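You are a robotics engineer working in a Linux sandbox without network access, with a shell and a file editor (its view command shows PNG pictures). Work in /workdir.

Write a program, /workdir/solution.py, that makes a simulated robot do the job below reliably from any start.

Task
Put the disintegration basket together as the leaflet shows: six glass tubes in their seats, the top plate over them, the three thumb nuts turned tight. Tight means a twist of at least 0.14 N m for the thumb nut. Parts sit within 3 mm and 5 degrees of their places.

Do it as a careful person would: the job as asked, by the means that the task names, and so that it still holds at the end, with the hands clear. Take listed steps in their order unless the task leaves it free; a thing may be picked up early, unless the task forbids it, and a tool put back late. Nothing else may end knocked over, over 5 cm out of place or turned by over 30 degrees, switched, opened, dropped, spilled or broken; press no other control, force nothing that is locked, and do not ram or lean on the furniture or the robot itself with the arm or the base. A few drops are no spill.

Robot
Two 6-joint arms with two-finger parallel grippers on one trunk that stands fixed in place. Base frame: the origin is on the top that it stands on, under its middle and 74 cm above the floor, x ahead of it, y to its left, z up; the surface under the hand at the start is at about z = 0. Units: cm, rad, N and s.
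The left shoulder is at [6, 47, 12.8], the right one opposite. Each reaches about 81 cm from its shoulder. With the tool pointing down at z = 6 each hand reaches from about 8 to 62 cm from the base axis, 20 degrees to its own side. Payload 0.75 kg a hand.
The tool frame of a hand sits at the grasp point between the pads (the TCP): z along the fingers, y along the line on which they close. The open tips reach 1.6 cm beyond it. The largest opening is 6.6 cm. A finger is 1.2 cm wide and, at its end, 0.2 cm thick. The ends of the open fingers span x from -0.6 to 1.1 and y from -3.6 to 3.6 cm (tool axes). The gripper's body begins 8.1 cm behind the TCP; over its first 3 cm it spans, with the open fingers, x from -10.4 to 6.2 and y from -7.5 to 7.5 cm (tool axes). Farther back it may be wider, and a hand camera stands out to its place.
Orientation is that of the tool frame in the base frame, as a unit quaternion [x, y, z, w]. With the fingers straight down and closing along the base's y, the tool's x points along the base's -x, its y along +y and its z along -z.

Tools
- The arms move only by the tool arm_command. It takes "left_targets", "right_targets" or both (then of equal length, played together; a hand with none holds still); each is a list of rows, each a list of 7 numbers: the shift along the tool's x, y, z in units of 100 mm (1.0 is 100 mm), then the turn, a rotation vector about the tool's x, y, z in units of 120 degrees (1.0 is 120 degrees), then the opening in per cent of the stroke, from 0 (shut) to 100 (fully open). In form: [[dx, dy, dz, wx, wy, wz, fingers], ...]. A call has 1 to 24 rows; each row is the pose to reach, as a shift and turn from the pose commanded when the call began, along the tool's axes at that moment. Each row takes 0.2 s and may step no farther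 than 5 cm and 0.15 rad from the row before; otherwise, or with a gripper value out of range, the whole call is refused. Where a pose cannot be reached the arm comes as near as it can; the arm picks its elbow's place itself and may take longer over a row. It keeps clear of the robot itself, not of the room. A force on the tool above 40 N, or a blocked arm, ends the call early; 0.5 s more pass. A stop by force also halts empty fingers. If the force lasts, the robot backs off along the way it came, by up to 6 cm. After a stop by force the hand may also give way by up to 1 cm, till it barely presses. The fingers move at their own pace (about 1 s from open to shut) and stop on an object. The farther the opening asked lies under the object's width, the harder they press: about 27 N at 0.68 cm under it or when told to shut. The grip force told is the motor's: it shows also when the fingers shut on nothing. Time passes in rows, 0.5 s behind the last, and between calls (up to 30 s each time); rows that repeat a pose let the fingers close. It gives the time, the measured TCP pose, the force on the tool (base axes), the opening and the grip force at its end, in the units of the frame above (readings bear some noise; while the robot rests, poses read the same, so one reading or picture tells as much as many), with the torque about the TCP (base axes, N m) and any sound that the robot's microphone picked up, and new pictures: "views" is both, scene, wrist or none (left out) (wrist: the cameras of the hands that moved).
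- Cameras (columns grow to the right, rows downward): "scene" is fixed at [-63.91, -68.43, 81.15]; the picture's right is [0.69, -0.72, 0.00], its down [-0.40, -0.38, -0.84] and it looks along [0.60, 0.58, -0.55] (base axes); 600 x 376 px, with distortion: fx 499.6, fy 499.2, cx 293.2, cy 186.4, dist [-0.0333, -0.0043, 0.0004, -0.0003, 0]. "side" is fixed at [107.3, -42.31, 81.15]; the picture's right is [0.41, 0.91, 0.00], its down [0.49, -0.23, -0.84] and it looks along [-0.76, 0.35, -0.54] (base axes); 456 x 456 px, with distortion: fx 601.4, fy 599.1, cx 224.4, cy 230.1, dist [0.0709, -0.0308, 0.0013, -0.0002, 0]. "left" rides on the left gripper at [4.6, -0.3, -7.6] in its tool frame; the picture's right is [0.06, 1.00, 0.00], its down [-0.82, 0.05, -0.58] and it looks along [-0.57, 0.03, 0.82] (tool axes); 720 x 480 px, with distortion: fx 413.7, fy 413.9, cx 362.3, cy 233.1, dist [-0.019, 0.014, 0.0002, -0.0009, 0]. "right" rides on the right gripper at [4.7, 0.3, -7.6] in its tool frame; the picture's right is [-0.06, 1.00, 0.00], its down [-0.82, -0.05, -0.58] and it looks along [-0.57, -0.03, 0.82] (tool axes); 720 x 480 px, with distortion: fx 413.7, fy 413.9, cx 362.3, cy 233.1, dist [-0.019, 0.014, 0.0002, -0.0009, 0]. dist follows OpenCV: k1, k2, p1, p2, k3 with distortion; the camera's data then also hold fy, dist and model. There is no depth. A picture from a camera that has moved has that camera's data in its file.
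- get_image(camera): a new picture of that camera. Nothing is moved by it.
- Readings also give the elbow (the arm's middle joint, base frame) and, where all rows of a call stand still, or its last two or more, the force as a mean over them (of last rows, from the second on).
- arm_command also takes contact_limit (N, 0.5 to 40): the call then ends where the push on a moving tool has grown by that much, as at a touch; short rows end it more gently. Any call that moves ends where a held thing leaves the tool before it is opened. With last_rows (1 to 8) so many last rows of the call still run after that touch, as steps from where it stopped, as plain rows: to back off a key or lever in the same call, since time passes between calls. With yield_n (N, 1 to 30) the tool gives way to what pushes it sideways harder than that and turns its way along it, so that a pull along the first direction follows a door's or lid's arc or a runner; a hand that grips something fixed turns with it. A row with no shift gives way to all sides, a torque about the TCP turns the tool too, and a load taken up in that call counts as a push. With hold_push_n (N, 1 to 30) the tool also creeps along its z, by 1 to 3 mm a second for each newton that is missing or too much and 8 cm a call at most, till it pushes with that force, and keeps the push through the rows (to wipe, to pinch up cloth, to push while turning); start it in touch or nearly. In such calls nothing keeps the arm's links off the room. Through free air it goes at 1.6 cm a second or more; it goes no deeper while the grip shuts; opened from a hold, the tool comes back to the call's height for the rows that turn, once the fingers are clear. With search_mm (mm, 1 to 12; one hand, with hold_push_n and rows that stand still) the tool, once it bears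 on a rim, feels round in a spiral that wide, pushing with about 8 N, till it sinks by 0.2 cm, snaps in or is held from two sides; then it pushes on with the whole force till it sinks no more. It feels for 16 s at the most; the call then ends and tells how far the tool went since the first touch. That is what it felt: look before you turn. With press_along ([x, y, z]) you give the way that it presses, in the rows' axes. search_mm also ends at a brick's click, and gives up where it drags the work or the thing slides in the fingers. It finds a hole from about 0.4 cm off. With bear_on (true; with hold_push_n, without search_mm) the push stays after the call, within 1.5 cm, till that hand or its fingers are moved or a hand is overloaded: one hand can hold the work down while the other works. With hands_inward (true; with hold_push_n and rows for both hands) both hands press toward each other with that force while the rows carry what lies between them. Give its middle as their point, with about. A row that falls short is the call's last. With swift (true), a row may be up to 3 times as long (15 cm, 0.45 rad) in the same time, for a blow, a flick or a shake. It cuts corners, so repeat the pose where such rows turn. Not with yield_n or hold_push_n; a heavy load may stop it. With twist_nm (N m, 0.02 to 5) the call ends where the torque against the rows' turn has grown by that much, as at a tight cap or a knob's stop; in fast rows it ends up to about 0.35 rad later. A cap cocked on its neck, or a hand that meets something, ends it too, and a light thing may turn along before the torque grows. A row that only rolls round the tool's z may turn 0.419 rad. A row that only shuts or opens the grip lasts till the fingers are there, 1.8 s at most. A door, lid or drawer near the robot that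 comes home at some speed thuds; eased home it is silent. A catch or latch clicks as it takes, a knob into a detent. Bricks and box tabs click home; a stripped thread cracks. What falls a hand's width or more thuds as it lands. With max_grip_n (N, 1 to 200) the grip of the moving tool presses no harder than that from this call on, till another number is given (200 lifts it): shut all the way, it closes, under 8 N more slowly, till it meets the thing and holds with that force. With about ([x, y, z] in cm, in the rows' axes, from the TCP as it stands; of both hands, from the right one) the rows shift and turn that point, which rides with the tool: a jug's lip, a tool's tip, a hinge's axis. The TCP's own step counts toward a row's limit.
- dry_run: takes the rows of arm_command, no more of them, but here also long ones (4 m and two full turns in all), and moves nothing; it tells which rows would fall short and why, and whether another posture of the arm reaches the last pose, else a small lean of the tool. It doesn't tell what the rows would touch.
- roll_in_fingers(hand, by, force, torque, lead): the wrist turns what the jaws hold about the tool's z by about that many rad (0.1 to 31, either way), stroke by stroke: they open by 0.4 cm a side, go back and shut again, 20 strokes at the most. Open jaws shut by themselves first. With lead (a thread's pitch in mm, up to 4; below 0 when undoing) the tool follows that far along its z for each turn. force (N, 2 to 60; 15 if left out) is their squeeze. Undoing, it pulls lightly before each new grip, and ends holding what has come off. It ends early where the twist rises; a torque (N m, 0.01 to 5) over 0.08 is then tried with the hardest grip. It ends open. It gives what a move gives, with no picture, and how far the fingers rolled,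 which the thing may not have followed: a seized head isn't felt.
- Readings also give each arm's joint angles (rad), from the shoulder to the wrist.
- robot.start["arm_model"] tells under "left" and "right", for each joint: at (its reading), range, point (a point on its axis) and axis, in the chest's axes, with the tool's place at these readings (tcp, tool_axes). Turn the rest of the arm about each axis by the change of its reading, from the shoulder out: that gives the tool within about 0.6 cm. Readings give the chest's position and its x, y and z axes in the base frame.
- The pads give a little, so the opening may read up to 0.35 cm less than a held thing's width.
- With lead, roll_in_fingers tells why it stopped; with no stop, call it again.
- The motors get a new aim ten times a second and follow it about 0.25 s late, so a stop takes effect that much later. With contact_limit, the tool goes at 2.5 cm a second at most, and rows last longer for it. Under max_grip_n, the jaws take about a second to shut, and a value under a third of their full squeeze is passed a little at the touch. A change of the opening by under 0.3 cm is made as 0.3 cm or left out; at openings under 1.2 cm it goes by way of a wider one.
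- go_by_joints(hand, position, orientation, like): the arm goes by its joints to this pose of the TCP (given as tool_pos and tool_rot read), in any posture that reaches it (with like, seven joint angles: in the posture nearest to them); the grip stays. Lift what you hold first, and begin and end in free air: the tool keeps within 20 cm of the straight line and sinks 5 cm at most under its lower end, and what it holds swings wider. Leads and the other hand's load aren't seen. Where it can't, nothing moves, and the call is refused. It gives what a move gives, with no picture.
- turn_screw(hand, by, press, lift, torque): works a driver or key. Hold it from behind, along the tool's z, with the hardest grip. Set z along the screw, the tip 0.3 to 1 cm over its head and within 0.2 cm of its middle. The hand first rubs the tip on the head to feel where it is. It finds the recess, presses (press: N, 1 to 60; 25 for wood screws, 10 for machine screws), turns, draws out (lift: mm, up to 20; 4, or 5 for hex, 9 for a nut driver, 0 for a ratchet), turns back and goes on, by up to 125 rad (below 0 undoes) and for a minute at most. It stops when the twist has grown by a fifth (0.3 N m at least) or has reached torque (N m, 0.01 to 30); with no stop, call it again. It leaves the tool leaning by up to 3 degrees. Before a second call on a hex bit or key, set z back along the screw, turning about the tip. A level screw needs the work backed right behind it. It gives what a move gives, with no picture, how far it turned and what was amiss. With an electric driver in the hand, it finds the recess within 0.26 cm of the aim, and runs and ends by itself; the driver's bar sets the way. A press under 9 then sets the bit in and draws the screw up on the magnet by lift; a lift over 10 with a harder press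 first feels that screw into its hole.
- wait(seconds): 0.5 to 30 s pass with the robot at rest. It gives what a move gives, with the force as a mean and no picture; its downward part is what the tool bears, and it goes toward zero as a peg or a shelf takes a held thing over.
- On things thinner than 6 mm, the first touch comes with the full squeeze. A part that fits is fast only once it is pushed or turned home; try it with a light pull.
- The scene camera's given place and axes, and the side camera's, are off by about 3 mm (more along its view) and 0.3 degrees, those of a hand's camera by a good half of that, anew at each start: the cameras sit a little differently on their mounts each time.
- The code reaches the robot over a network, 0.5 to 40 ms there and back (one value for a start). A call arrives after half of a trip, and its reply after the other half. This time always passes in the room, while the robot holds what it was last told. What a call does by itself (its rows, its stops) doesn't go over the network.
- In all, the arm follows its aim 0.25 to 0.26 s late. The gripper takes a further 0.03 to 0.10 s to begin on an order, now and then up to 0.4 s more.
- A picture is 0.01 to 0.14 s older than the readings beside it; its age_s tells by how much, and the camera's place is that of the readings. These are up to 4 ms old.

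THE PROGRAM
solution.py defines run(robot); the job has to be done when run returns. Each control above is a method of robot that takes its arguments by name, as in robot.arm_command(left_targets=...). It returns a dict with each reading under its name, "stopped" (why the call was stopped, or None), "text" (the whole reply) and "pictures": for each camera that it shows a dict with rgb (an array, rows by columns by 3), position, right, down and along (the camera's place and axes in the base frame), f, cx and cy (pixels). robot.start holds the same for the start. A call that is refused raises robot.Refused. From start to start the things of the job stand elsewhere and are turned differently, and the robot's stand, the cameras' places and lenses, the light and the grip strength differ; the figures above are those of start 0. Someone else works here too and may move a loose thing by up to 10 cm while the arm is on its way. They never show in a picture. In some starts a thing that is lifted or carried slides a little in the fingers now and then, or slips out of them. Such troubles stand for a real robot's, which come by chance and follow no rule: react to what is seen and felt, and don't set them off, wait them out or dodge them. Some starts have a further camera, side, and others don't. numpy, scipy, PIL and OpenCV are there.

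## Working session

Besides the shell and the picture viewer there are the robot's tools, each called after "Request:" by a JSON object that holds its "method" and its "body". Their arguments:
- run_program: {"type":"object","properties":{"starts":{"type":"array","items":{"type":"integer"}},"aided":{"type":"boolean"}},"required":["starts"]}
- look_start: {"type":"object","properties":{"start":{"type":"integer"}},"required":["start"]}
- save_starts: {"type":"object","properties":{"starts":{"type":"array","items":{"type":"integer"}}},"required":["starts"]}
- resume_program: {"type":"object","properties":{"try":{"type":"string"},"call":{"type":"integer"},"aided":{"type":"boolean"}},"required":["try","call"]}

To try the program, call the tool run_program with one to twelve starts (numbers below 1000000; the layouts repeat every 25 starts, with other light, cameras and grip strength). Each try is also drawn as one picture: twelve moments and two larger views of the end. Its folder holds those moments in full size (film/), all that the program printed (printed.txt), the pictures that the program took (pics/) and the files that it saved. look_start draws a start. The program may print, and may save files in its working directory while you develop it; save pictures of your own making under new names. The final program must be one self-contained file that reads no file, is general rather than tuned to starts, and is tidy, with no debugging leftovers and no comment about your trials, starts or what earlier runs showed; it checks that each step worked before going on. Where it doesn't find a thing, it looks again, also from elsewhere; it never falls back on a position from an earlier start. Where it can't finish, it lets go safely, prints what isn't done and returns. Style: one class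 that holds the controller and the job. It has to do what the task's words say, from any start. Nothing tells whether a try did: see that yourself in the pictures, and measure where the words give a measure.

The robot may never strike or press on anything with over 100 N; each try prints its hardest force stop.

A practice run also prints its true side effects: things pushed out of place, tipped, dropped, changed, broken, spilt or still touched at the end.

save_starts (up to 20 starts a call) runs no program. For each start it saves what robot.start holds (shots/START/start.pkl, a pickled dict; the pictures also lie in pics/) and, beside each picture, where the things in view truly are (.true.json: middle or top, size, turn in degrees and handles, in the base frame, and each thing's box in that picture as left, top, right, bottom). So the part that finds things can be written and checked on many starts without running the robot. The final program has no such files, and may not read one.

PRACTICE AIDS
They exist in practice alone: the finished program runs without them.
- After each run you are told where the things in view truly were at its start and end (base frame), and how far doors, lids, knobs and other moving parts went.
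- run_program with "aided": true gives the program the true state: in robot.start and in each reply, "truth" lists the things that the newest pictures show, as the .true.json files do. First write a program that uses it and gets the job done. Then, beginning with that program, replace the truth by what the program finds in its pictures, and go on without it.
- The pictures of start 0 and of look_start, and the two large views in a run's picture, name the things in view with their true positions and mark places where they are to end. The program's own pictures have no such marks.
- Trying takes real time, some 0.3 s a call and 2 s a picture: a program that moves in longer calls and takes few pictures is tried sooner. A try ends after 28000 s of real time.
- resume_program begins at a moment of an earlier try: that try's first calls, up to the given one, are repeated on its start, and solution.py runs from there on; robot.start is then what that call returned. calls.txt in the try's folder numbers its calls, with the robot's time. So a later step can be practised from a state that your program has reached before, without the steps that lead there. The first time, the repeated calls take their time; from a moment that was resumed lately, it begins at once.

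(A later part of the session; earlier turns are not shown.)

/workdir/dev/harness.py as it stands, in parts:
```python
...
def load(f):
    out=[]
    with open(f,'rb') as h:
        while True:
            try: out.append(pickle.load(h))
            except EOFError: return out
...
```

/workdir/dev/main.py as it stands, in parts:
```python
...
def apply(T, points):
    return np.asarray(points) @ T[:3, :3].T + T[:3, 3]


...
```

```bash
cd /workdir; for r in 048 049 050; do echo == $r; cat runs/${r}_start100/printed.txt | cut -c1-420; done; cat dev/trace_.py; cat dev/nutlog.py dev/turns.py
```

```text
== 048
nut 0 right free 0.010 0.14/0 0.16/1 0.15/1 0.19/1 0.20/1 0.24/2 0.22/2 0.16/2 0.21/2 0.15/2 0.28/2 0.25/3 0.22/3 0.25/3 0.27/4 0.17/4 0.26/5 0.20/5 0.23/5 0.19/5 0.17/5 0.17/6 0.15/6 0.15/6 0.17/6 0.17/6 0.09/6 0.11/6 0.10/6 0.10/6 0.09/6 0.07/6 0.06/6 0.00/6 0.04/6 0.10/6 0.12/6 0.13/6 0.14/6 0.19/7 0.17/7 0.19/6 0.24/7 0.26/7 0.20/8
nut 1 right free 0.012 0.01/0 0.02/0 0.05/0 0.01/0 -0.01/1 0.03/1 0.07/1 0.10/0 0.09/0 0.15/1 0.13/1 0.18/1 0.14/2 0.18/2 0.18/3 0.19/3 0.09/4 0.14/4 0.20/4 0.18/6 0.21/7 0.18/6 0.19/7 0.21/8
nut 2 right free 0.023 0.10/0 0.09/0 0.14/0 0.08/0 0.07/0 0.13/0 0.06/0 0.07/0 0.03/0 0.02/0 0.04/0 0.03/0 0.02/0 0.12/0 0.16/0 0.18/0 0.18/1 0.17/0 0.21/1 0.20/1 0.18/0 0.23/1 0.17/1 0.24/1 0.27/1 0.26/1 0.28/2 0.19/2 0.28/2 0.23/2 0.25/3 0.23/3 0.23/3 0.19/3 0.19/3 0.22/3 0.17/3 0.20/3 0.15/3 0.14/2 0.14/2 0.09/3 0.11/3 0.10/3 0.10/3
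== 049
nut 0 r ask 0.20 stopped gain 1 tw -0.06 open 1.88 moved [-0.2  0.2  0. ] -2.0 tilt 0 row 4 
nut 0 r ask 0.20 hard gain 0 tw 0.21 open 1.81 moved [-0.3  0.4  0. ] 4.0 tilt 0  
nut 0 r ask 0.20 stopped gain 3 tw 0.01 open 1.86 moved [-0.1  0.4  0. ] -6.0 tilt 0 row 4 
nut 0 r ask 0.30 slipped gain 9 tw -0.06 open 0.0 moved [-0.3  0.7  0. ] 8.0 tilt 0 row 6 
nut 0 r ask 0.30 slipped gain 0 tw -0.03 open 0.0 moved [-0.1  0.7  0. ] 6.0 tilt 0 row 5 
nut 1 r ask 0.20 hard gain 14 tw 0.16 open 1.91 moved [-0.2  0.   0. ] 2.0 tilt 0  
nut 1 r ask 0.20 stopped gain 1 tw -0.03 open 1.84 moved [0.1 0.4 0. ] -5.0 tilt 0 row 6 
nut 1 r ask 0.20 stopped gain 0 tw -0.01 open 1.88 moved [-0.2 -0.4  0. ] -1.0 tilt 0 row 4 
nut 1 r ask 0.30 hard gain 2 tw 0.25 open 1.86 moved [-0.3  0.5  0. ] 2.0 tilt 0  
nut 1 r ask 0.30 easy gain 1 tw 0.13 open 1.84 moved [-0.3  0.4  0. ] -2.0 tilt 0  
nut 2 r ask 0.20 stopped gain 0 tw -0.05 open 1.84 moved [-0.1  0.3  0. ] -5.0 tilt 0 row 5 
nut 2 r ask 0.20 stopped gain -1 tw -0.03 open 1.84 moved [0.  0.1 0. ] 0.0 tilt 0 row 5 
nut 2 r ask 0.30 slipped gain 1 tw 0.00 open 0.0 moved [-0.8  1.   0. ] 5.0 tilt 0 row 7 
nut 2 r ask 0.30 slipped gain 0 tw -0.02 open 0.0 moved [-0.5  0.9  0. ] 4.0 tilt 0 row 6 
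== 050
nut 0 from -1: SLIP0.20:-1 h0.20:36 h0.20:39 S0.18:38 SLIP0.17:38
nut 0 from 33: e0.20:38 S0.20:38 e0.20:38 e0.20:39 S0.20:39 e0.24:39 h0.24:38
nut 0 from 38: e0.20:39 e0.20:39 SLIP0.20:38 e0.20:39 S0.20:39
nut 1 from -49: h0.20:-9 e0.20:0 S0.20:-1 S0.20:2 e0.18:33 S0.18:52 h0.24:81 h0.24:95
nut 1 from 94: h0.20:94 h0.20:95 h0.20:95 S0.18:95 S0.17:95 h0.24:94 h0.24:95
nut 1 from 94: h0.20:94 h0.20:94 h0.20:94 S0.18:94 S0.17:95 h0.24:94 SLIP0.24:95
nut 2 from -1: S0.20:0 e0.20:29 S0.20:29 S0.20:29 h0.24:29 h0.24:29
nut 2 from 27: e0.20:29 e0.20:28 SLIP0.20:29
trouble a nut does not come tight
nut 2 from -2: e0.20:-2 S0.20:-2 S0.20:-1 e0.24:-2 SLIP0.24:-1
nut 2 from -3: S0.20:-2 e0.20:0 SLIP0.20:-1 S0.20:-1 S0.18:-1 e0.24:0
trouble a pose is out of reach
trouble a nut is not seen on its stud
"""dev wrapper: logs steps, keeps view records and checkpoints"""
from main import *
from harness import *
import main,re,os,time,traceback,sys,glob
np.set_printoptions(precision=2,suppress=True,linewidth=200)
class Stop(BaseException): pass
class Job(BasketJob):
    steps=0
    def log(s,*a):
        with open('trace.txt','a') as f: print(f'[{s.robot.n+s.robot.base} {s.robot.clock:.0f}s]',*a,file=f)
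    def look(s,h):
        v=super().look(h); v.n=s.robot.n+s.robot.base
        a=s.arms[h]; m=Record(**{k:x for k,x in vars(v).items() if k!='rgb'}); m.truth=s.robot.truth; m.load=a.load and Record(**vars(a.load))
        m.basket=s.basket and pickle.loads(pickle.dumps(s.basket))
        with open('views.pkl','ab') as f: pickle.dump(m,f)
        return v
    def near(s,name,p):
        T=[t for t in s.robot.truth or [] if name in t['name'] and 'holder' not in t['name']]
        if not T: return ''
        t=min(T,key=lambda t:norm(t['centre']-p)); return f"err {p-t['centre']} t{t['tilt']}"
    def centre(s,kind,T): return apply(T,{'tube':TUBE_L/2,'nut':.6,'plate':2.33,'basket':4.575}[kind]*Z)
    def relocate(s,part,view,*a,**k):
        b=part.pose
        try: f=super().relocate(part,view,*a,**k)
        except Trouble: s.log('  relocate FAILED',part.kind,b[:3,3]); raise
        s.log('  see',part.kind,part.pose[:3,3],'d',difference(part.pose,b)[2:]*(57,1,1,1),'%.2f/%d'%(f.score,f.count),s.near({'basket':'frame'}.get(part.kind,part.kind),s.centre(part.kind,part.pose))); return f
    def see_load(s,view):
        l=s.arms[view.hand].load; f=super().see_load(view)
        s.log('  held',l.kind,l.held[:3,3],l.held[:3,2],'%.2f'%f.score,s.near(l.kind,s.centre(l.kind,f.pose))); return f
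    def survey(s,*a):
        if s.__dict__.pop('skip',0): return
        s.log('survey'); super().survey(*a)
        s.log('  found',len(s.boards),[(p.kind[0],*np.round(s.centre(p.kind,p.pose),1).tolist(),float(round(getattr(p,"merit",p.pose[2,2]),2))) for p in s.parts])
    def move(s,h,goal,step=1.0,**o):
        super().move(h,goal,step,**o)
        if o.get('learn') is False: s.log('  press lag',(s.tool(h)-goal)[:3,3],'F',s.arms[h].force)
    def sink(s,h,goal,point,depth):
        n=s.robot.n; q=s.arms[h].q; r=super().sink(h,goal,point,depth)
        s.log('  SUNK %.2f/%.2f'%(r,depth),'calls',s.robot.n-n,'off',(apply(s.tool(h),point)-apply(goal,point))[:2],'F',s.arms[h].force); return r
    def grip(s,h,w,**o):
        r=super().grip(h,w,**o); s.log('  grip',h,'%.2f'%w,'->',r,s.tool(h)[:3,3]); return r
    def next_step(s):
        s.steps+=1; pickle.dump(({k:v for k,v in s.__dict__.items() if k!='robot'},{}),open(f'ck_{s.robot.n+s.robot.base}.pkl','wb'))
        b=s.basket; s.log('STEP',s.steps,sorted(b.filled),b.capped,b.nuts,b.tight,'cpu %.0f'%time.process_time())
        if s.until and s.until(s): raise Stop()
        try: super().next_step()
        except (Trouble,ValueError) as t:
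            s.log('TROUBLE',t,[f'{f.name}:{f.lineno}' for f in traceback.extract_tb(t.__traceback__) if 'main' in f.filename][1:]); s.troubles+=1
            if s.troubles>s.most: raise Stop()
            raise
for name in ('take','set_down','mate','shift_basket','stand_tube','tighten','recover'):
    if hasattr(BasketJob,name):
        def f(s,*a,_n=name,**k):
            s.log(' '+_n,*[x.kind for x in a if hasattr(x,'kind')],*['z %s o %.1f c %.1f'%(x.pose[:3,2],x.opening,x.cost) for x in a if hasattr(x,'back')]); return getattr(BasketJob,_n)(s,*a,**k)
        setattr(Job,name,f)
def go(robot,until=None,most=3,ck=None,cls=Job,first=None):
    R=Proxy(robot); R.base=0; t0=time.time(); cls.until=staticmethod(until) if until else None; cls.most=most; cls.troubles=0
    try:
        if ck:
            j,_=restore(cls,R,ck); j.__dict__.setdefault('surveys',1); j.__dict__.setdefault('doubtful',[]); j.troubles=0; R.base=int(re.findall(r'ck_(\d+)',ck)[0])
            if first: first(j); raise Stop()
            j.skip=True
        else: j=cls(R)
        j.assemble()
    except Stop: pass
    b=j.basket
    print('END',b and (len(b.filled),b.capped,b.nuts,b.tight),'troubles',j.troubles,'calls',R.n,'sim %.0f real %.0f cpu %.0f'%(R.clock,time.time()-t0,time.process_time()))
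def _tr(s,stud):
    p=stud_pose(s.basket,stud)[:3,3]
    T=[t for t in s.robot.truth or [] if t['name']=='thumb nut']; F=[t for t in s.robot.truth or [] if 'frame' in t['name'] or t['name']=='basket top plate']
    t=min(T,key=lambda t:norm(t['centre']-p)) if T else None
    return (t and (t['centre'],t['yaw'],t['tilt'])),[(f['centre'],f['yaw']) for f in F[:1]]
def _centre(s,h,stud,*a,**k):
    r=BasketJob.see_nut(s,h,stud,*a,**k); s.log('  nut height %.2f'%r,'yaw %.0f'%np.degrees(heading(s.basket.pose[:3,0])),_tr(s,stud)); return r
def _stroke(s,h,an,tw):
    n=s.robot.n; r=BasketJob.stroke(s,h,an,tw)
    if r!='easy':
        x=[x for x in s.robot.recent if 'twist_nm' in x[0]][-1][1]
        s.log('  stroke',r,'ask %.3f angle %.1f'%(tw,an),'twist %.3f'%x[h+'_ft_torque'][2],'open',x[h+'_opening'],(x['stopped'] or '')[:70])
    return r
def _note(s,r):
    if hasattr(s,'robot') and hasattr(s.robot,'base'):
        L=[l for l in r.get('text','').split('\n') if any(w in l for w in ('crack','sound','click','hear','thud'))]
        if L: s.log('   TEXT',L)
    return BasketJob.note(s,r)
Job.see_nut=_centre; Job.stroke=_stroke; Job.note=_note
def _stud(s,h,k):
    r=BasketJob.see_stud(s,h,k); v=s.tool(h); w=polar(heading(v[:3,2])); d=None if r is None else r-stud_pose(s.basket,k)[:3,3]
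    s.log('  see stud',h,None if r is None else np.array([d@w,d@np.cross(Z,w),d[2]])); return r
Job.see_stud=_stud
def _steady(s,h,goal):
    BasketJob.steady(s,h,goal); s.log('  fork off',(inv(goal)@s.tool(h))[:3,3],'at',goal[:3,3])
Job.steady=_steady
import sys,numpy as np
sys.path.insert(0,'/workdir/dev')
from harness import load
from scipy.spatial.transform import Rotation
run=sys.argv[1]; lo,hi=int(sys.argv[2]),int(sys.argv[3])
L=load(f'/workdir/runs/{run}/log.pkl'); last={}; tot={}; prev=None
for k,(n,a,r) in enumerate(L):
    T=r.get('truth') or []
    F=[t for t in T if t['name']=='basket frame']; P=[t for t in T if t['name']=='basket top plate']
    if not F: continue
    f=F[0]; zs={}
    for t in T:
        if t['name']!='thumb nut' or not 8.5<t['centre'][2]<9.45: continue
        d=np.array(t['centre'][:2])-f['centre'][:2]
        st=int(round((np.degrees(np.arctan2(d[1],d[0]))-f['yaw']-90)/120))%3
        rel=t['yaw']-f['yaw']; tot[st]=tot.get(st,0)+((last[st]-rel+150)%360-150 if st in last else 0); last[st]=rel; zs[st]=t['foot_top_z']
    if n!='arm_command' or not lo<=k<=hi: continue
    h='left' if 'left_targets' in a else 'right'; rows=np.array(a[h+'_targets'])
    roll=rows[-1,5]*120
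    if np.abs(rows[:,:5]).max()>1e-6 or (rows[-1,6]>0 and prev==tuple(tot.values()) and len(sys.argv)<5): continue
    prev=tuple(tot.values())
    tw=-Rotation.from_quat(r[h+'_tool_rot']).apply([0,0,1])@r[h+'_ft_torque']
    snd=[x for x in r['text'].split('\n') if 'sound' in x.lower() or 'heard' in x.lower()]
    print(k,h[0],'roll %4.0f'%roll,'ask',a.get('twist_nm') and round(float(a['twist_nm']),2),'op',r[h+'_opening'],'tw %.2f'%tw,'Fz %.0f'%r[h+'_contact_force'][2],[int(tot.get(s,0)) for s in range(3)],'plate',P and (P[0]['foot_top_z'],P[0]['tilt'],int((P[0]['yaw']-f['yaw']+60)%120-60)),'f',f['tilt'],(r['stopped'] or '')[11:16],(r['stopped'] or '')[30:45],*snd)
import sys,glob,numpy as np,pickle
sys.path.insert(0,'/workdir/dev')
from harness import load
from scipy.spatial.transform import Rotation
def nuts(run):
    L=load(f'/workdir/runs/{run}/log.pkl'); S={}
    for k,(n,a,r) in enumerate(L):
        T=r.get('truth') or []
        F=[t for t in T if t['name']=='basket frame']
        if not F: continue
        f=F[0]
        for t in T:
            if t['name']!='thumb nut' or not 8.5<t['centre'][2]<9.45: continue
            d=np.array(t['centre'][:2])-f['centre'][:2]
            if abs(np.hypot(*d)-3.95)>0.25: continue
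            stud=int(round((np.degrees(np.arctan2(d[1],d[0]))-f['yaw']-90)/120))%3
            s=S.setdefault(stud,dict(last=None,total=0,pts=[],z=[]))
            rel=t['yaw']-f['yaw']
            step=0 if s['last'] is None else (s['last']-rel+150)%360-150
            s['total']+=step; s['last']=rel; s['z'].append((s['total'],t['centre'][2]))
            if 'twist_nm' in a:
                h='left' if 'left_targets' in a else 'right'
                if np.linalg.norm(np.array(r[h+'_tool_pos'][:2])-t['centre'][:2])<3.4:
                    tw=-Rotation.from_quat(r[h+'_tool_rot']).apply([0,0,1])@r[h+'_ft_torque']
                    s['pts'].append((s['total'],tw,bool(r['stopped']),step,k))
    return S
if __name__=='__main__':
    import cv2
    im=np.full((600,1500,3),255,np.uint8); rng=np.random.default_rng(0); out={}
    for d in sorted(glob.glob('/workdir/runs/'+sys.argv[1]+'_start*')):
        run=d.split('/')[-1]; S=nuts(run); out[run]=S
        print(run,[int(s['total']) for s in S.values()])
        for s in S.values():
            c=tuple(int(x) for x in rng.integers(0,200,3)); P=[(int(1400-(s['total']-p[0])*2),int(500-p[1]*1200)) for p in s['pts'] if not p[2]]
            for p in P: cv2.circle(im,p,4,c,-1)
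    for v in (0,.1,.14,.2,.3): cv2.line(im,(0,int(500-v*1200)),(1500,int(500-v*1200)),(180,180,180)); cv2.putText(im,str(v),(2,int(498-v*1200)),0,.5,0)
    for a in range(0,700,50): cv2.line(im,(1400-2*a,0),(1400-2*a,600),(220,220,220)); cv2.putText(im,str(-a),(1400-2*a,590),0,.5,0)
    cv2.imwrite('/workdir/v/turns.png',im); pickle.dump(out,open('/tmp/turns.pkl','wb'))
```

```bash
cd /workdir; cp bak/src_ctx13a/p8_job.py src/p8_job.py; grep -n "tight\|SWING =\|NUT_OPENING =\|GRIPPED =" src/p*.py | cut -c1-220; sed -n 1,227p src/p6_seeing.py
```

```text
src/p2_space.py:111:    solids += [cylinder(stud_pose(part, stud), NUT_R, 0, NUT_H + 0.5 * (stud not in part.tight)) for stud in part.nuts]
src/p4z_grips.py:7:SWING, NUT_OPENING = 0.8, 2.8
src/p4z_grips.py:8:GRIPPED = {'tube': 2 * TUBE_R - 0.14, 'nut': 2 * NUT_R - 0.14, 'plate': 2 * STEM_R - 0.13}
src/p6_seeing.py:53:        self.basket = Record(kind='basket', pose=place, filled=set(), capped=False, nuts=set(), tight=set())
src/p6_seeing.py:182:        shows, taken, places = ((nut_on_stud, basket.nuts, {0, 1, 2} - basket.tight) if basket.capped
src/p8_job.py:204:    def tighten(self, stud):
src/p8_job.py:205:        """Screw a nut down and twist it tight, while the other hand keeps the basket from spinning."""
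src/p8_job.py:222:        basket.tight.add(stud)
src/p8_job.py:275:            raise Trouble('a nut does not come tight')
src/p8_job.py:283:        elif basket.nuts - basket.tight:
src/p8_job.py:284:            self.tighten(min(basket.nuts - basket.tight))
src/p8_job.py:309:        basket = self.basket or Record(filled=(), capped=False, nuts=(), tight=())
src/p8_job.py:311:                'nuts to put on': 3 - len(basket.nuts), 'nuts to tighten': 3 - len(basket.tight)}
    # -------------------------------------------------------------------------------- looking

    def look(self, hand):
        """A new picture of the hand's camera, with the calibrated pose of the camera."""
        arm = self.arms[hand]
        view = make_view(self.robot.get_image(camera=hand)['pictures'][hand])
        q = inverse(arm.chain, view.pose @ inv(arm.given_mount), arm.q)
        if q is not None:
            arm.q = q
        view.hand, view.q, view.opening = hand, arm.q.copy(), arm.opening
        return self.place_view(view)

    def place_view(self, view):
        view.mount = self.mount(view.hand)
        view.tool = self.tool(view.hand, view.q)
        view.pose = view.tool @ view.mount
        return view

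    def viewpoint(self, hand, target, distance, yaw, pitch=0.0, angle=0.42):
        """The tool pose that shows target at this distance, angle away from the tool's z."""
        R = downward(yaw, pitch)
        sight = R @ (-np.sin(angle), 0, np.cos(angle))
        return pose(R, np.asarray(target) - distance * sight - R @ self.mount(hand)[:3, 3])

    def observe(self, hand, target, distance, swing=0.0, pitch=0.0, angle=0.42, opening=STROKE):
        """Take a picture of target from as near to the wished viewpoint as there is room; None if there is none."""
        arm = self.arms[hand]
        opening = None if arm.load else opening
        skin, solids = self.skin(hand, opening), self.obstacles(hand)
        changes = itertools.product((0, 0.5, -0.5, 1.0, -1.0, 1.6, -1.6, 2.4, -2.4), (0, -0.2, 0.2, -0.4, 0.4, -0.65), (0, 3, 7))
        for turned, tipped, farther in sorted(changes, key=lambda c: abs(c[0]) + 2 * abs(c[1]) + 0.25 * c[2]):
            yaw = self.outward(hand, target) + swing + turned
            q = self.solve(hand, self.viewpoint(hand, target, distance + farther, yaw, pitch + tipped, angle), spare=0.15)
            if q is not None and self.room(hand, [q], skin, solids) > 0.7:
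                self.travel(hand, q, opening)
                return self.look(hand)
        return None

    # --------------------------------------------------------------------------- calibration

    def calibrate(self):
        """Calibrate both arms on pictures of the frame, again if it has moved meanwhile."""
        for hand in HANDS:
            self.travel(hand, self.home(hand), STROKE)
        for attempt in range(3):
            sightings = []
            for hand in HANDS:
                sightings += self.sight_frame(hand, sightings, 0.25 * attempt)
                self.park(hand)
            place, misfit = self.adjust_arms(sightings)
            if misfit < 1.3:
                break
        self.basket = Record(kind='basket', pose=place, filled=set(), capped=False, nuts=set(), tight=set())

    def sight_frame(self, hand, earlier, swing):
        """Fitted pictures of the frame from all round."""
        side = np.sign(self.shoulder(hand)[1])
        views, sightings = [], []
        guess = earlier[-1].pose if earlier else None
        for spot in ((20, 0, 1), (20, 8 * side, 1), (20, -8 * side, 1), (12, 0, 1), (28, 0, 1)):
            view = self.observe(hand, spot if guess is None else guess[:3, 3], 30, swing, 0.1)
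            fit = view and find_disc(view, 'frame', (2, -24, 40, 24))
            if fit:
                break
        else:
            raise Trouble('the basket frame was not found')
        guess = fit.pose if guess is None else guess
        for turned, pitch, distance in ((0, 0, 23), (1.2, 0, 22), (0.6, -0.35, 24), (0, 0.3, 21), (-0.6, -0.35, 24),
                                        (-1.3, 0, 22), (0, -0.45, 27), (None, 0, 0)):
            if fit:
                thirds = round(wrap(heading(guess[:3, 0]) - heading(fit.pose[:3, 0])) / (2 * np.pi / 3))
                fit = fit_model([view], fit.pose @ flat_pose(0, 0, 0, thirds * 2 * np.pi / 3), frame_edges, (2, 2))
                spread = inv(fit.information) + np.diag([0.0015] * 3 + [0.03] * 3) ** 2
                sightings.append(Record(hand=hand, q=view.q, pose=fit.pose, seen=inv(view.pose) @ fit.pose,
                                        weight=np.linalg.cholesky(inv(spread)).T))
                views.append(view)
            if turned is not None:
                centre = sightings[-1].pose[:3, 3] * (1, 1, 0) + Z
                view = self.observe(hand, centre, distance, side * turned + swing, pitch, 0.45)
                fit = view and find_disc(view, 'frame', around(centre, 9))
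        self.arms[hand].tip_seen = see_fingertips(views)
        return sightings

    def adjust_arms(self, sightings):
        """Find each arm's joint offsets and camera mount that make all sightings agree; gives the frame's pose."""
        guess = sightings[-1].pose
        spread = np.array([0.04, 0.015, 0.015, 0.06, 0.03, 0.05] + [0.003] * 3 + [0.15] * 3)

        def place(x):
            return flat_pose(guess[0, 3] + x[24], guess[1, 3] + x[25], 0, heading(guess[:3, 0]) + x[26])

        def misfit(x):
            out = []
            for k, (hand, arm) in enumerate(self.arms.items()):
                errors = x[12 * k:12 * k + 12]
                mount = arm.given_mount @ nudge(errors[6:])
                for s in sightings:
                    if s.hand == hand:
                        seen = forward(arm.chain, s.q + errors[:6])[0] @ mount @ s.seen
                        out.append(s.weight @ difference(inv(seen) @ place(x), np.eye(4)))
                out.append(errors / spread)
                if arm.tip_seen is not None:
                    out.append((apply(mount, arm.tip_seen) - (PAD_X, 0, TIP)) / 0.01)
            return np.concatenate(out)

        scale = np.r_[spread, spread, 1, 1, 0.05]
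        x = least_squares(misfit, np.zeros(27), x_scale=scale, max_nfev=5).x
        result = least_squares(misfit, x, x_scale=scale, loss='soft_l1', f_scale=2.0, max_nfev=5)
        for k, arm in enumerate(self.arms.values()):
            arm.offsets, arm.mount_error = result.x[12 * k:12 * k + 6], result.x[12 * k + 6:12 * k + 12]
        return place(result.x), np.sqrt(np.mean(result.fun ** 2))


    # ------------------------------------------------------------------- where the parts are

    def surface(self, point):
        """The spot under the point on the table or on a holder."""
        return np.array([*point[:2], BOARD_TOP * (distances(np.array([(*point[:2], 0.4)]), self.boards)[0] < 0)])

    def stood_up(self, T):
        """The pose set level on its surface if it is nearly so."""
        return pose(align(T[:3, 2], Z) @ T[:3, :3], self.surface(T[:3, 3])) if T[2, 2] > 0.993 else T

    def loose(self, kind):
        return [part for part in self.parts if part.kind == kind]

    def forget(self, part):
        self.parts = [other for other in self.parts if other is not part]

    def survey(self):
        """Look over the whole table and list the loose parts anew."""
        again, self.surveys = self.surveys > 0, self.surveys + 1
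        self.unexplored, self.parts, views = UNEXPLORED, [], []
        for hand in HANDS:
            self.park(hand)
        for hand in HANDS:
            side, off = np.sign(self.shoulder(hand)[1]), self.random.uniform(-2, 2, 3) * (1, 1, 0) * again
            views += [view for x, y, swing in SURVEY if (view := self.observe(hand, off + (x, y * side, 2), 32, swing * side, 0.15))]
            self.park(hand)
        foot = find_leaflet(views)
        self.leaflet = self.leaflet if foot is None else leaflet_solids(foot, LEAFLET_WIDTH + 5)
        self.boards = find_holders(views)
        self.parts = [self.basket]
        if again:
            self.find_basket()
        discs = [cylinder(self.basket.pose, DISC_R, 0, 13)]
        for view in views if not self.basket.capped else ():
            fit = find_disc(view, 'plate', around(on_level(view, view.centre, 1)[0], 13), 0.5)
            if fit and distances(fit.pose[None, :3, 3], discs)[0] > 2:
                self.parts.append(Record(kind='plate', pose=fit.pose))
                discs.append(cylinder(fit.pose, DISC_R, -1, 10))
                break
        if len(self.basket.filled) < 6:
            self.parts += [Record(kind='tube', pose=self.stood_up(T)) for T in find_tubes(views, TABLE_AREA, self.fixtures(0) + discs)]
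        taken = self.fixtures(0) + discs + [solid for tube in self.loose('tube') for solid in part_solids(tube)]
        spots = [(merit - 0.1 * sum(norm(spot[:2] - blank[:2]) < 1.5 for blank in self.blanks), spot)
                 for spot, merit in nut_candidates(views, TABLE_AREA)
                 if distances(np.array([spot + 1.4 * Z]), taken + [peg for peg in self.boards if peg[15]])[0] > 0.8]
        nuts = [Record(kind='nut', pose=pose(None, self.surface(spot)), merit=merit, expected=None)
                for merit, spot in sorted(spots, key=lambda pair: -pair[0])]
        missing = 3 - len(self.basket.nuts)
        self.parts += nuts[:missing]
        self.doubtful, self.unexplored = [nut for nut in nuts[missing:missing + 5] if nut.merit > 0.2], []

    def find_basket(self):
        """Find the basket afresh, and see which of its seats and studs are taken."""
        basket, views = self.basket, []
        centre = basket.pose[:3, 3] + 4 * Z
        hand = self.nearer_hand(centre)
        for swing in (0, 0.9, -0.9):
            view = self.observe(hand, centre, 30, swing, 0.1)
            for reach, step, yaws in ((2.0, 0.1, range(-30, 31, 5)), (11, 0.2, range(-60, 61, 5))) if view and not views else ():
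                fit = locate(view, [basket.pose @ flat_pose(0, 0, 0, yaw) for yaw in np.radians(yaws)], model_of(basket),
                             square_grid(reach, step), SLACK['basket'])
                if fit.score > 0.6:
                    basket.pose, views = fit.pose, [view]
                    break
        if not views:
            raise Trouble('the basket was not found')
        views = [view for swing in (0.5, -0.8) if (view := self.observe(hand, basket.pose[:3, 3] + 6 * Z, 22, swing, 0.2))] or views
        self.relocate(basket, views[-1])
        shows, taken, places = ((nut_on_stud, basket.nuts, {0, 1, 2} - basket.tight) if basket.capped
                                else (tube_in_seat, basket.filled, range(6)))
        for place in places:
            seen = {shows(view, basket, place) for view in views}
            if True in seen:
                taken.add(place)
            elif False in seen:
                taken.discard(place)
        self.park(hand)

    def relocate(self, part, view, reach=1.2):
        """Measure a part's place afresh; it has to be near where it was. A flat view cannot tell how far off a nut is."""
        load = self.arms[view.hand].load
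        yaws = (0, 0.08, -0.08) if part.kind in ('basket', 'plate') else (0,)
        shifts, sight = square_grid(reach, 0.08), unit((view.pose - part.pose)[:3, 3])
        if part.kind == 'nut' and sight[2] < 0.6:
            shifts = shifts @ align(Z, sight).T
        view = beside(view, load) if load else view
        fit = locate(view, [part.pose @ flat_pose(0, 0, 0, yaw) for yaw in yaws], model_of(part), shifts, SLACK[part.kind])
        if fit.score < 0.5 or fit.count < 30:
            raise Trouble(f'the {part.kind} is not where it was')
        part.pose = fit.pose
        if part is self.basket and part.capped:
            T = fit_model([view], fit.pose, model_of(part), (4, 3, 2, 2), (0.02, 0.02, 0.2, 1, 1, 0.2)).pose
            part.pose = flat_pose(*apply(T, TUBE_TOP * Z) - TUBE_TOP * Z, heading(T[:3, 0]))
        return fit

    def see_load(self, view):
        """Measure how the part lies in the fingers; it may have slid along their pads."""
        arm = self.arms[view.hand]
        load = arm.load
        if abs(arm.opening - load.width) > 0.25:
            raise Trouble(f'the {load.kind} has slipped out')
        slack = {'tube': (0.05, 0.05, 0.001, 0.3, 0.3, 0.1), 'nut': (0.01, 0.01, 0.001, 0.3, 0.3, 0.02), 'plate': FREE}[load.kind]
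        across, along = square_grid(0.32, 0.04) @ view.tool[:3, :3].T, square_grid(1.0, 0.08) @ view.tool[:3, [0, 2, 1]].T
        tilts = [0.0] if load.kind == 'nut' else np.arange(-0.3, 0.31, 0.03)
        tilted = [view.tool @ pose(turn(tilt * Y), 1.2 * Z) @ pose(None, -1.2 * Z) @ load.held for tilt in tilts]
        fit = locate(view, [view.tool @ load.held], model_of(load), across, slack)
        for shifts, enough in ((across, 0.8), (along, 0.62)):
            if fit.score < enough:
                slid = locate(view, tilted, model_of(load), shifts, slack)
                fit = slid if slid.score * slid.count > (fit.score + 0.1) * fit.count else fit
        if fit.score < 0.45:
            raise Trouble(f'the {load.kind} is not seen in the fingers')
        load.held = inv(view.tool) @ fit.pose
        return fit
```

```bash
cd /workdir; cat src/p7_handling.py; cat dev/harness.py | head -70
```

```text
    # ------------------------------------------------------------------------------ handling

    def ranked(self, hand, options, least=0.0, skip=None):
        """The options (tool pose, way back from it, opening, cost) for which the hand has reach and room, the best first."""
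        solids, found = self.obstacles(hand, skip), []
        for option in options:
            postures = [self.solve(hand, shifted(option.pose, share * option.back)) for share in (0, 0.5, 1)]
            if any(q is None for q in postures):
                continue
            room = self.room(hand, postures, hand_points(option.opening), solids)
            if room >= least:
                cost = option.cost + self.effort(hand, postures[0]) - 5 * min(room, 0.5)
                cost += self.random.normal(0, 0.15 * min(self.setbacks, 4))
                found.append(Record(**{**vars(option), 'hand': hand, 'q': postures[0], 'hover': postures[2], 'cost': cost}))
        return sorted(found, key=lambda option: option.cost)

    def best(self, options, suits=bool):
        """The first of the ranked options that suits and that the hand can get to."""
        for option in options[:6]:
            if suits(option) and self.route(option.hand, option.hover) is not None:
                return option
        raise Trouble('there is no room for the hand')

    def allowances(self):
        """The least spare room to ask of a grip, in the order of trial; after setbacks it may fall a little short."""
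        return (0, -0.25, -0.55)[:1 + self.setbacks]

    def grips_from_above(self, hand, top, depth, openings, across=PAD_X):
        """The ranked grips on a standing thing: upright ones where there is room, or else slanting ones."""
        for least, pitches in itertools.product(self.allowances(), ((0,), (0.25, -0.25), (0.5, -0.5))):
            options = [grip for pitch in pitches for grip in upright_grips(top, depth, ALL_ROUND, openings, across, pitch)]
            if grips := self.ranked(hand, options, least):
                break
        return grips

    def reach_for(self, part, grip):
        """Bring the open fingers round a part, guided by the camera; gives the last picture on the way."""
        hand, planned, relative = grip.hand, grip.pose, inv(part.pose) @ grip.pose
        self.travel(hand, grip.hover, grip.opening)
        for _ in range(3):
            view, before = self.look(hand), grip.pose
            self.relocate(part, view)
            grip.pose = part.pose @ relative
            if norm((grip.pose - planned)[:2, 3]) > 0.3 and not self.ranked(hand, [grip], -0.15):
                raise Trouble('there is no room for the hand')
            self.settle(hand, shifted(grip.pose, 0.8 * grip.back), 0.12, height=0.3)
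            if norm(difference(grip.pose, before)[3:]) < 0.6:
                break
        self.move(hand, near := shifted(grip.pose, 0.2 * grip.back), 0.7)
        if norm(difference(near, self.tool(hand))[3:]) > 0.75:
            raise Trouble(f'the fingers do not get round the {part.kind}')
        self.settle(hand, grip.pose, 0.08, (0, 0, TIP), 0.1)
        return view

    def take(self, part, grip):
        """Grip a part and lift it clear."""
        hand, arm = grip.hand, self.arms[grip.hand]
        view = self.reach_for(part, grip)
        slack = np.maximum(SLACK[part.kind], (0, 0, 0, 0, 0, 0.3))
        part.pose = fit_model([view, self.look(hand)], part.pose, model_of(part), (6, 4, 3, 2, 2), slack).pose
        if abs(self.grip(hand, 0) - getattr(grip, 'width', GRIPPED[part.kind])) > 0.3:
            raise Trouble(f'the fingers missed the {part.kind}')
        arm.load, part.width, part.held = part, arm.opening, inv(self.tool(hand)) @ part.pose
        part.up = getattr(grip, 'up', Z)
        self.move(hand, shifted(self.tool(hand), 3 * Z), 0.5)
        self.see_load(self.look(hand))

    def let_go(self, hand, wider=0.8, back=4.0):
        """Open the fingers a little and draw them straight back."""
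        arm = self.arms[hand]
        if arm.load:
            arm.load.pose, arm.load = self.tool(hand) @ arm.load.held, None
        self.grip(hand, arm.opening + wider)
        self.move(hand, self.tool(hand) @ pose(None, -back * Z), 0.8)

    def free_spots(self, hand, margin):
        """Bare spots of the table within easy reach, the nearest to the hand first."""
        spots = grid_points(TABLE_AREA, 2.5).reshape(-1, 3).astype(float)
        spots = spots[(spots[:, 0] > -2) & (spots[:, 0] < 34) & (np.abs(spots[:, 1]) < 42)]
        radii = norm((spots - self.shoulder(hand))[:, :2], axis=1)
        solids = self.things() + [cylinder(self.basket.pose, DISC_R + 4, 0, 9)]
        free = np.min([distances(spots + z * Z, solids) for z in (0.4, 3)], axis=0)
        worth = np.minimum(free, margin + 3) - 0.08 * norm((spots - self.tool(hand)[:3, 3])[:, :2], axis=1)
        worth -= 0.3 * np.maximum(27 - radii, 0)
        return [spots[k] for k in np.argsort(-worth) if free[k] > margin and 20 < radii[k] < 46]

    def set_down(self, hand):
        """Put the part in the hand down on a free spot, with the side up that it was gripped for."""
        load = self.arms[hand].load

        def tool_pose(spot, yaw):
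            R = self.tool(hand)[:3, :3]
            R = align(R @ load.held[:3, :3] @ load.up, Z) @ R
            R = turn((yaw - heading(R[:, 1])) * Z) @ R
            points = apply(pose(R) @ load.held, PART_SKIN[load.kind])
            return pose(R, spot - (*points.mean(0)[:2], points[:, 2].min()))

        def choice(spot, yaw, cost):
            """A part that is left lying is best taken again if it lies across the arm."""
            T = tool_pose(spot, yaw)
            cost += 3 * abs((T @ load.held)[:3, 2] @ polar(self.outward(hand, spot)))
            return Record(pose=T, back=3 * Z, opening=load.width + 1, cost=cost, spot=spot, yaw=yaw)

        def handy(option):
            """Whether the part will stand there, or else can be given its next quarter turn."""
            part = Record(kind=load.kind, pose=option.pose @ load.held)
            return standing or self.ranked(hand, righting_grips(part, True), 0.03)

        standing = (abs(load.up[2]) if load.kind == 'tube' else load.up[2]) > 0.9
        spots = self.free_spots(hand, 3.0 if load.kind == 'nut' or load.kind == 'tube' and standing else DISC_R + 1.5)
        for suits, first in itertools.product((handy, bool), range(0, min(len(spots), 72), 12)):
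            options = [choice(spot, yaw, 0.03 * k) for k, spot in enumerate(spots[first:first + 12]) for yaw in ALL_ROUND]
            with suppress(Trouble):
                option = self.best(self.ranked(hand, options, -0.1), suits)
                break
        else:
            raise Trouble('there is no free spot on the table')
        self.travel(hand, option.hover)
        with suppress(Trouble):
            self.see_load(self.look(hand))
        goal = tool_pose(option.spot, option.yaw)
        self.settle(hand, shifted(goal, 0.8 * Z), 0.3, height=0.2)
        self.move(hand, shifted(goal, -0.15 * Z), 0.2, learn=False)
        self.let_go(hand, 1.0)
        load.pose = self.stood_up(load.pose)

    def turn_upright(self, hand, part):
        """Give a part a quarter turn toward upright; where there is no room for that, lay it down in a better place."""
        for righting, least in [(True, 0)] + [(False, least) for least in self.allowances()]:
            with suppress(Trouble):
                grip = self.best(self.ranked(hand, righting_grips(part, righting), least))
                break
        else:
            raise Trouble(f'there is no room to grip a {part.kind}')
        self.take(part, grip)
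        self.set_down(hand)

    def mate(self, hand, places, clear, entry, rest):
        """Lower the part in the hand into its place on the basket; gives the place that was chosen.

        Over a place, the part moves freely at the height clear, meets the basket at entry, and comes to rest at rest.
        """
        load, basket = self.arms[hand].load, self.basket

        def goal(place, height, off=0.0):
            return shifted(basket.pose @ place.offset, height * Z + off) @ inv(load.held)

        def measure():
            view = self.look(hand)
            self.see_load(view)
            self.relocate(basket, view)

        def seen_in_place():
            measure()
            miss = difference(self.tool(hand) @ load.held, goal(place, rest) @ load.held)
            return norm(miss[:2]) < 0.12 and norm(miss[3:5]) + max(miss[5], -0.1) < 0.8 * (entry - rest)

        def rise_to(height):
            self.move(hand, shifted(self.tool(hand), (goal(place, height) - self.tool(hand))[2, 3] * Z))

        def comes_down():
            """Whether the part gets from over the basket to just over its place without meeting anything."""
            for height in np.arange(clear - 2.6, entry + 1.5, -2.0):
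                self.move(hand, goal(place, height), learn=False)
                if (self.tool(hand) - goal(place, height))[2, 3] > 0.6:
                    return False
            return True

        options = [Record(**vars(place), pose=goal(place, 0), back=(clear + 1.5) * Z, opening=load.width + 0.7) for place in places]
        place = self.best(self.ranked(hand, options, -0.2))
        self.travel(hand, place.hover)
        for _ in range(3):
            measure()
            self.settle(hand, goal(place, clear), 0.12, load.held[:3, 3], 0.2)
            if comes_down():
                break
            rise_to(clear + 1)
        else:
            raise Trouble(f'something is in the way of the {load.kind}')
        for attempt in range(5):
            self.settle(hand, goal(place, entry + 0.5), 0.2, load.held[:3, 3])
            measure()
            off = polar(2.4 * attempt, 0.1 * (attempt > 1))
            sunk = self.sink(hand, goal(place, entry, off), load.held[:3, 3], entry - rest)
            if sunk > max(0.25, entry - rest - 0.35) and (load.kind == 'plate' or seen_in_place()):
                self.let_go(hand, 0.7, 5.5)
                return place
            rise_to(entry + 0.5)
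        rise_to(clear + 1)
        raise Trouble(f'the {load.kind} does not go into its place')

    def basket_grip(self, goals):
        """A grip with which the basket can be moved to one of these poses, the first that there is room for, and that pose.

        It is held by the plate's stem if that is on, or else by a post.
        """
        basket = self.basket
        if basket.capped:
            grips = upright_grips(shifted(basket.pose, (SHOULDER + STEM_TOP) * Z), 2.2, ALL_ROUND, [2.8], 0.1)
        else:
            tops = [basket.pose @ flat_pose(*polar(a, POST_RING, POST_TOP), a) for a in POST_ANGLES]
            rolls = np.pi / 2 + np.radians([0, 25, 155, 180, 205, 335])
            grips = [grip for top in tops for grip in upright_grips(top, 0.75 if basket.filled else 3.5, rolls, [2.4])]
        grips = sorted((grip for hand in HANDS for grip in self.ranked(hand, grips)), key=lambda grip: grip.cost)
        for goal, grip in itertools.product(goals, grips):
            path = self.line(grip.hand, goal @ inv(basket.pose) @ grip.pose, start=grip.q)
            if (path and abs(path[-1][5]) < 2.8 and self.room(grip.hand, path, hand_points(2.8), self.obstacles(grip.hand, basket)) > 0.3
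                    and self.route(grip.hand, grip.hover) is not None):
                return grip, goal
        raise Trouble('there is no room to move the basket')

    def shift_basket(self, goals):
        """Move the basket to one of these poses on the table; only the bare frame is lifted for that."""
        basket = self.basket
        for hand in HANDS:
            self.park(hand)
        grip, goal = self.basket_grip(goals)
        hand, motion, lift = grip.hand, goal @ inv(basket.pose), 0.5 * Z * (not basket.filled)
        self.reach_for(basket, grip)
        if self.grip(hand, 0) < 0.2:
            raise Trouble('the fingers missed the basket')
        held = inv(self.tool(hand)) @ basket.pose
        end = motion @ self.tool(hand)
        try:
            self.move(hand, shifted(self.tool(hand), lift), 0.3)
            self.move(hand, shifted(end, lift), 0.7)
            self.move(hand, end, 0.2, learn=False)
        finally:
            T = self.tool(hand) @ held
            basket.pose = flat_pose(*T[:2, 3], basket.pose[2, 3], heading(T[:3, 0]))
        self.let_go(hand, 1.2, 5.0)
        self.park(hand)
        self.find_basket()
import pickle, time, os
import numpy as np
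class Proxy:
    """logs every call; pictures are not kept (they lie in pics/)"""
    def __init__(s,robot,name='log.pkl'):
        s.r=robot; s.start=robot.start; s.Refused=robot.Refused; s.n=0; s.f=open(name,'wb'); s.truth=robot.start.get('truth'); s.t0=time.time(); s.clock=0; s.recent=[]
        s.put(('start',{},s.slim(robot.start)))
    def slim(s,r):
        r=dict(r)
        if 'pictures' in r: r['pictures']={c:{k:v for k,v in p.items() if k!='rgb'} for c,p in r['pictures'].items()}
        return r
    def put(s,x): pickle.dump(x,s.f); s.f.flush()
    def __getattr__(s,name):
        def call(**k):
            try: r=getattr(s.r,name)(**k)
            except s.Refused as e:
                s.put((name,k,dict(refused=str(e)))); raise
            s.recent=s.recent[-5:]+[(k,s.slim(r))]; s.n+=1; s.put((name,k,s.slim(r))); s.clock=r.get('clock',s.clock)
            if r.get('truth'): s.truth=r['truth']
            return r
        return call
def load(f):
    out=[]
    with open(f,'rb') as h:
        while True:
            try: out.append(pickle.load(h))
            except EOFError: return out
def slimview(v):
    import copy
    v=copy.copy(v)
    for a in ('layers','free','slopes'):
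        if hasattr(v,a): delattr(v,a)
    return v
def save(j,R,tag,**extra):
    d={k:v for k,v in j.__dict__.items() if k!='robot'}
    pickle.dump((d,extra),open(f'ck_{tag}.pkl','wb')); print('checkpoint',tag,'call',R.n)
def restore(cls,R,path):
    j=cls.__new__(cls); d,extra=pickle.load(open(path,'rb')); j.__dict__.update(d); j.robot=R
    for a in j.arms.values(): a.__dict__.setdefault('barred',[])
    return j,extra
def overlay(v,T,model,im=None):
    import main,cv2
    im=v.rgb[:,:,::-1].copy() if im is None else im
    M,E,px,n=main.visible_edges(main.prepared(v),T,model)
    if len(E):
        off,ok=main.search_edges(v,px,n,E[:,9],3)
        for p,g in zip(px,ok&(abs(off)<1+.5*(abs(E[:,9])>1))): im[int(round(p[1])),int(round(p[0]))]=(0,255,0) if g else (0,0,255)
    return im
def pack(v):
    import cv2
    v=slimview(v); v.png=cv2.imencode('.png',v.rgb)[1]; del v.rgb; return v
def unpack(v):
    import cv2
    if not hasattr(v,'rgb'): v.rgb=cv2.imdecode(v.png,1)
    return v
def true_pose(t):
    """pose of a part from its truth record (axis direction unknown for tilted ones)"""
    import main
    c=np.array(t['centre']); h={'basket tube':3.9,'thumb nut':.6,'basket top plate':2.35,'basket frame':4.6}[t['name']]
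    R=main.turn(np.radians(t['yaw'])*main.Z)
    return main.pose(R,c-h*main.Z)
def true_foot(L):
    import main
    t=[t for t in L if 'leaf' in t['name']][0]; y=np.radians(t['yaw']+90); c=np.array(t['centre'])*(1,1,0)
    return main.flat_pose(*(c-9.65*main.polar(y)),y)
DATA={s:f'/workdir/runs/017_start{s}' for s in (0,6,15,17)}; DATA.update({s:f'/workdir/runs/018_start{s}' for s in (1,4,10,14,21,22,23,24)})
def views(s,tags=('cal','survey')):
    V=pickle.load(open(DATA[s]+'/views.pkl','rb'))
    return [unpack(v) for v in V if (v.tag if isinstance(v.tag,str) else v.tag[0]) in tags]
def shift(s):
```

```bash
cd /workdir; cat > dev/freetw.py <<'E'
import sys,glob,numpy as np
sys.path.insert(0,'/workdir/dev')
from harness import load
from scipy.spatial.transform import Rotation
for d in sorted(glob.glob('/workdir/runs/045_start*')):
    L=load(d+'/log.pkl'); F={'left':[],'right':[]}; B={'left':[],'right':[]}
    for n,a,r in L:
        if n!='arm_command' or 'refused' in r or r['stopped']: continue
        h='left' if 'left_targets' in a else 'right'; rows=np.array(a[h+'_targets'])
        if np.abs(rows[:,:5]).max()>1e-6: continue
        tw=-Rotation.from_quat(r[h+'_tool_rot']).apply([0,0,1])@r[h+'_ft_torque']
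        if 'twist_nm' in a and rows[-1,5]*120>80: F[h].append(tw)
        elif rows[-1,5]*120<-80 and rows[-1,6]>30: B[h].append(tw)
    print(d[-8:],*['%s n%d fwd %.3f+-%.3f back %.3f+-%.3f'%(h[0],len(F[h]),np.median(F[h]),np.std(F[h]),np.median(B[h]),np.std(B[h])) for h in F if F[h]])
E
python3 dev/freetw.py
```

```text
_start53 l n21 fwd 0.050+-0.029 back 0.019+-0.030 r n36 fwd 0.027+-0.036 back -0.000+-0.027
_start56 r n57 fwd 0.028+-0.023 back -0.015+-0.027
_start57 r n72 fwd 0.034+-0.032 back 0.000+-0.026
_start61 l n18 fwd 0.049+-0.030 back -0.010+-0.027 r n42 fwd 0.031+-0.027 back -0.000+-0.028
_start62 l n72 fwd 0.053+-0.035 back 0.010+-0.030
_start65 r n63 fwd 0.035+-0.026 back -0.004+-0.023
_start66 r n63 fwd 0.040+-0.023 back -0.007+-0.028
_start68 l n21 fwd 0.043+-0.020 back -0.032+-0.019 r n42 fwd 0.032+-0.027 back -0.001+-0.023
_start69 r n54 fwd 0.051+-0.026 back -0.005+-0.022
_start70 r n60 fwd 0.049+-0.027 back 0.007+-0.022
_start71 l n18 fwd 0.043+-0.028 back 0.014+-0.024 r n42 fwd 0.037+-0.033 back 0.011+-0.035
_start73 r n57 fwd 0.039+-0.025 back -0.000+-0.030
```

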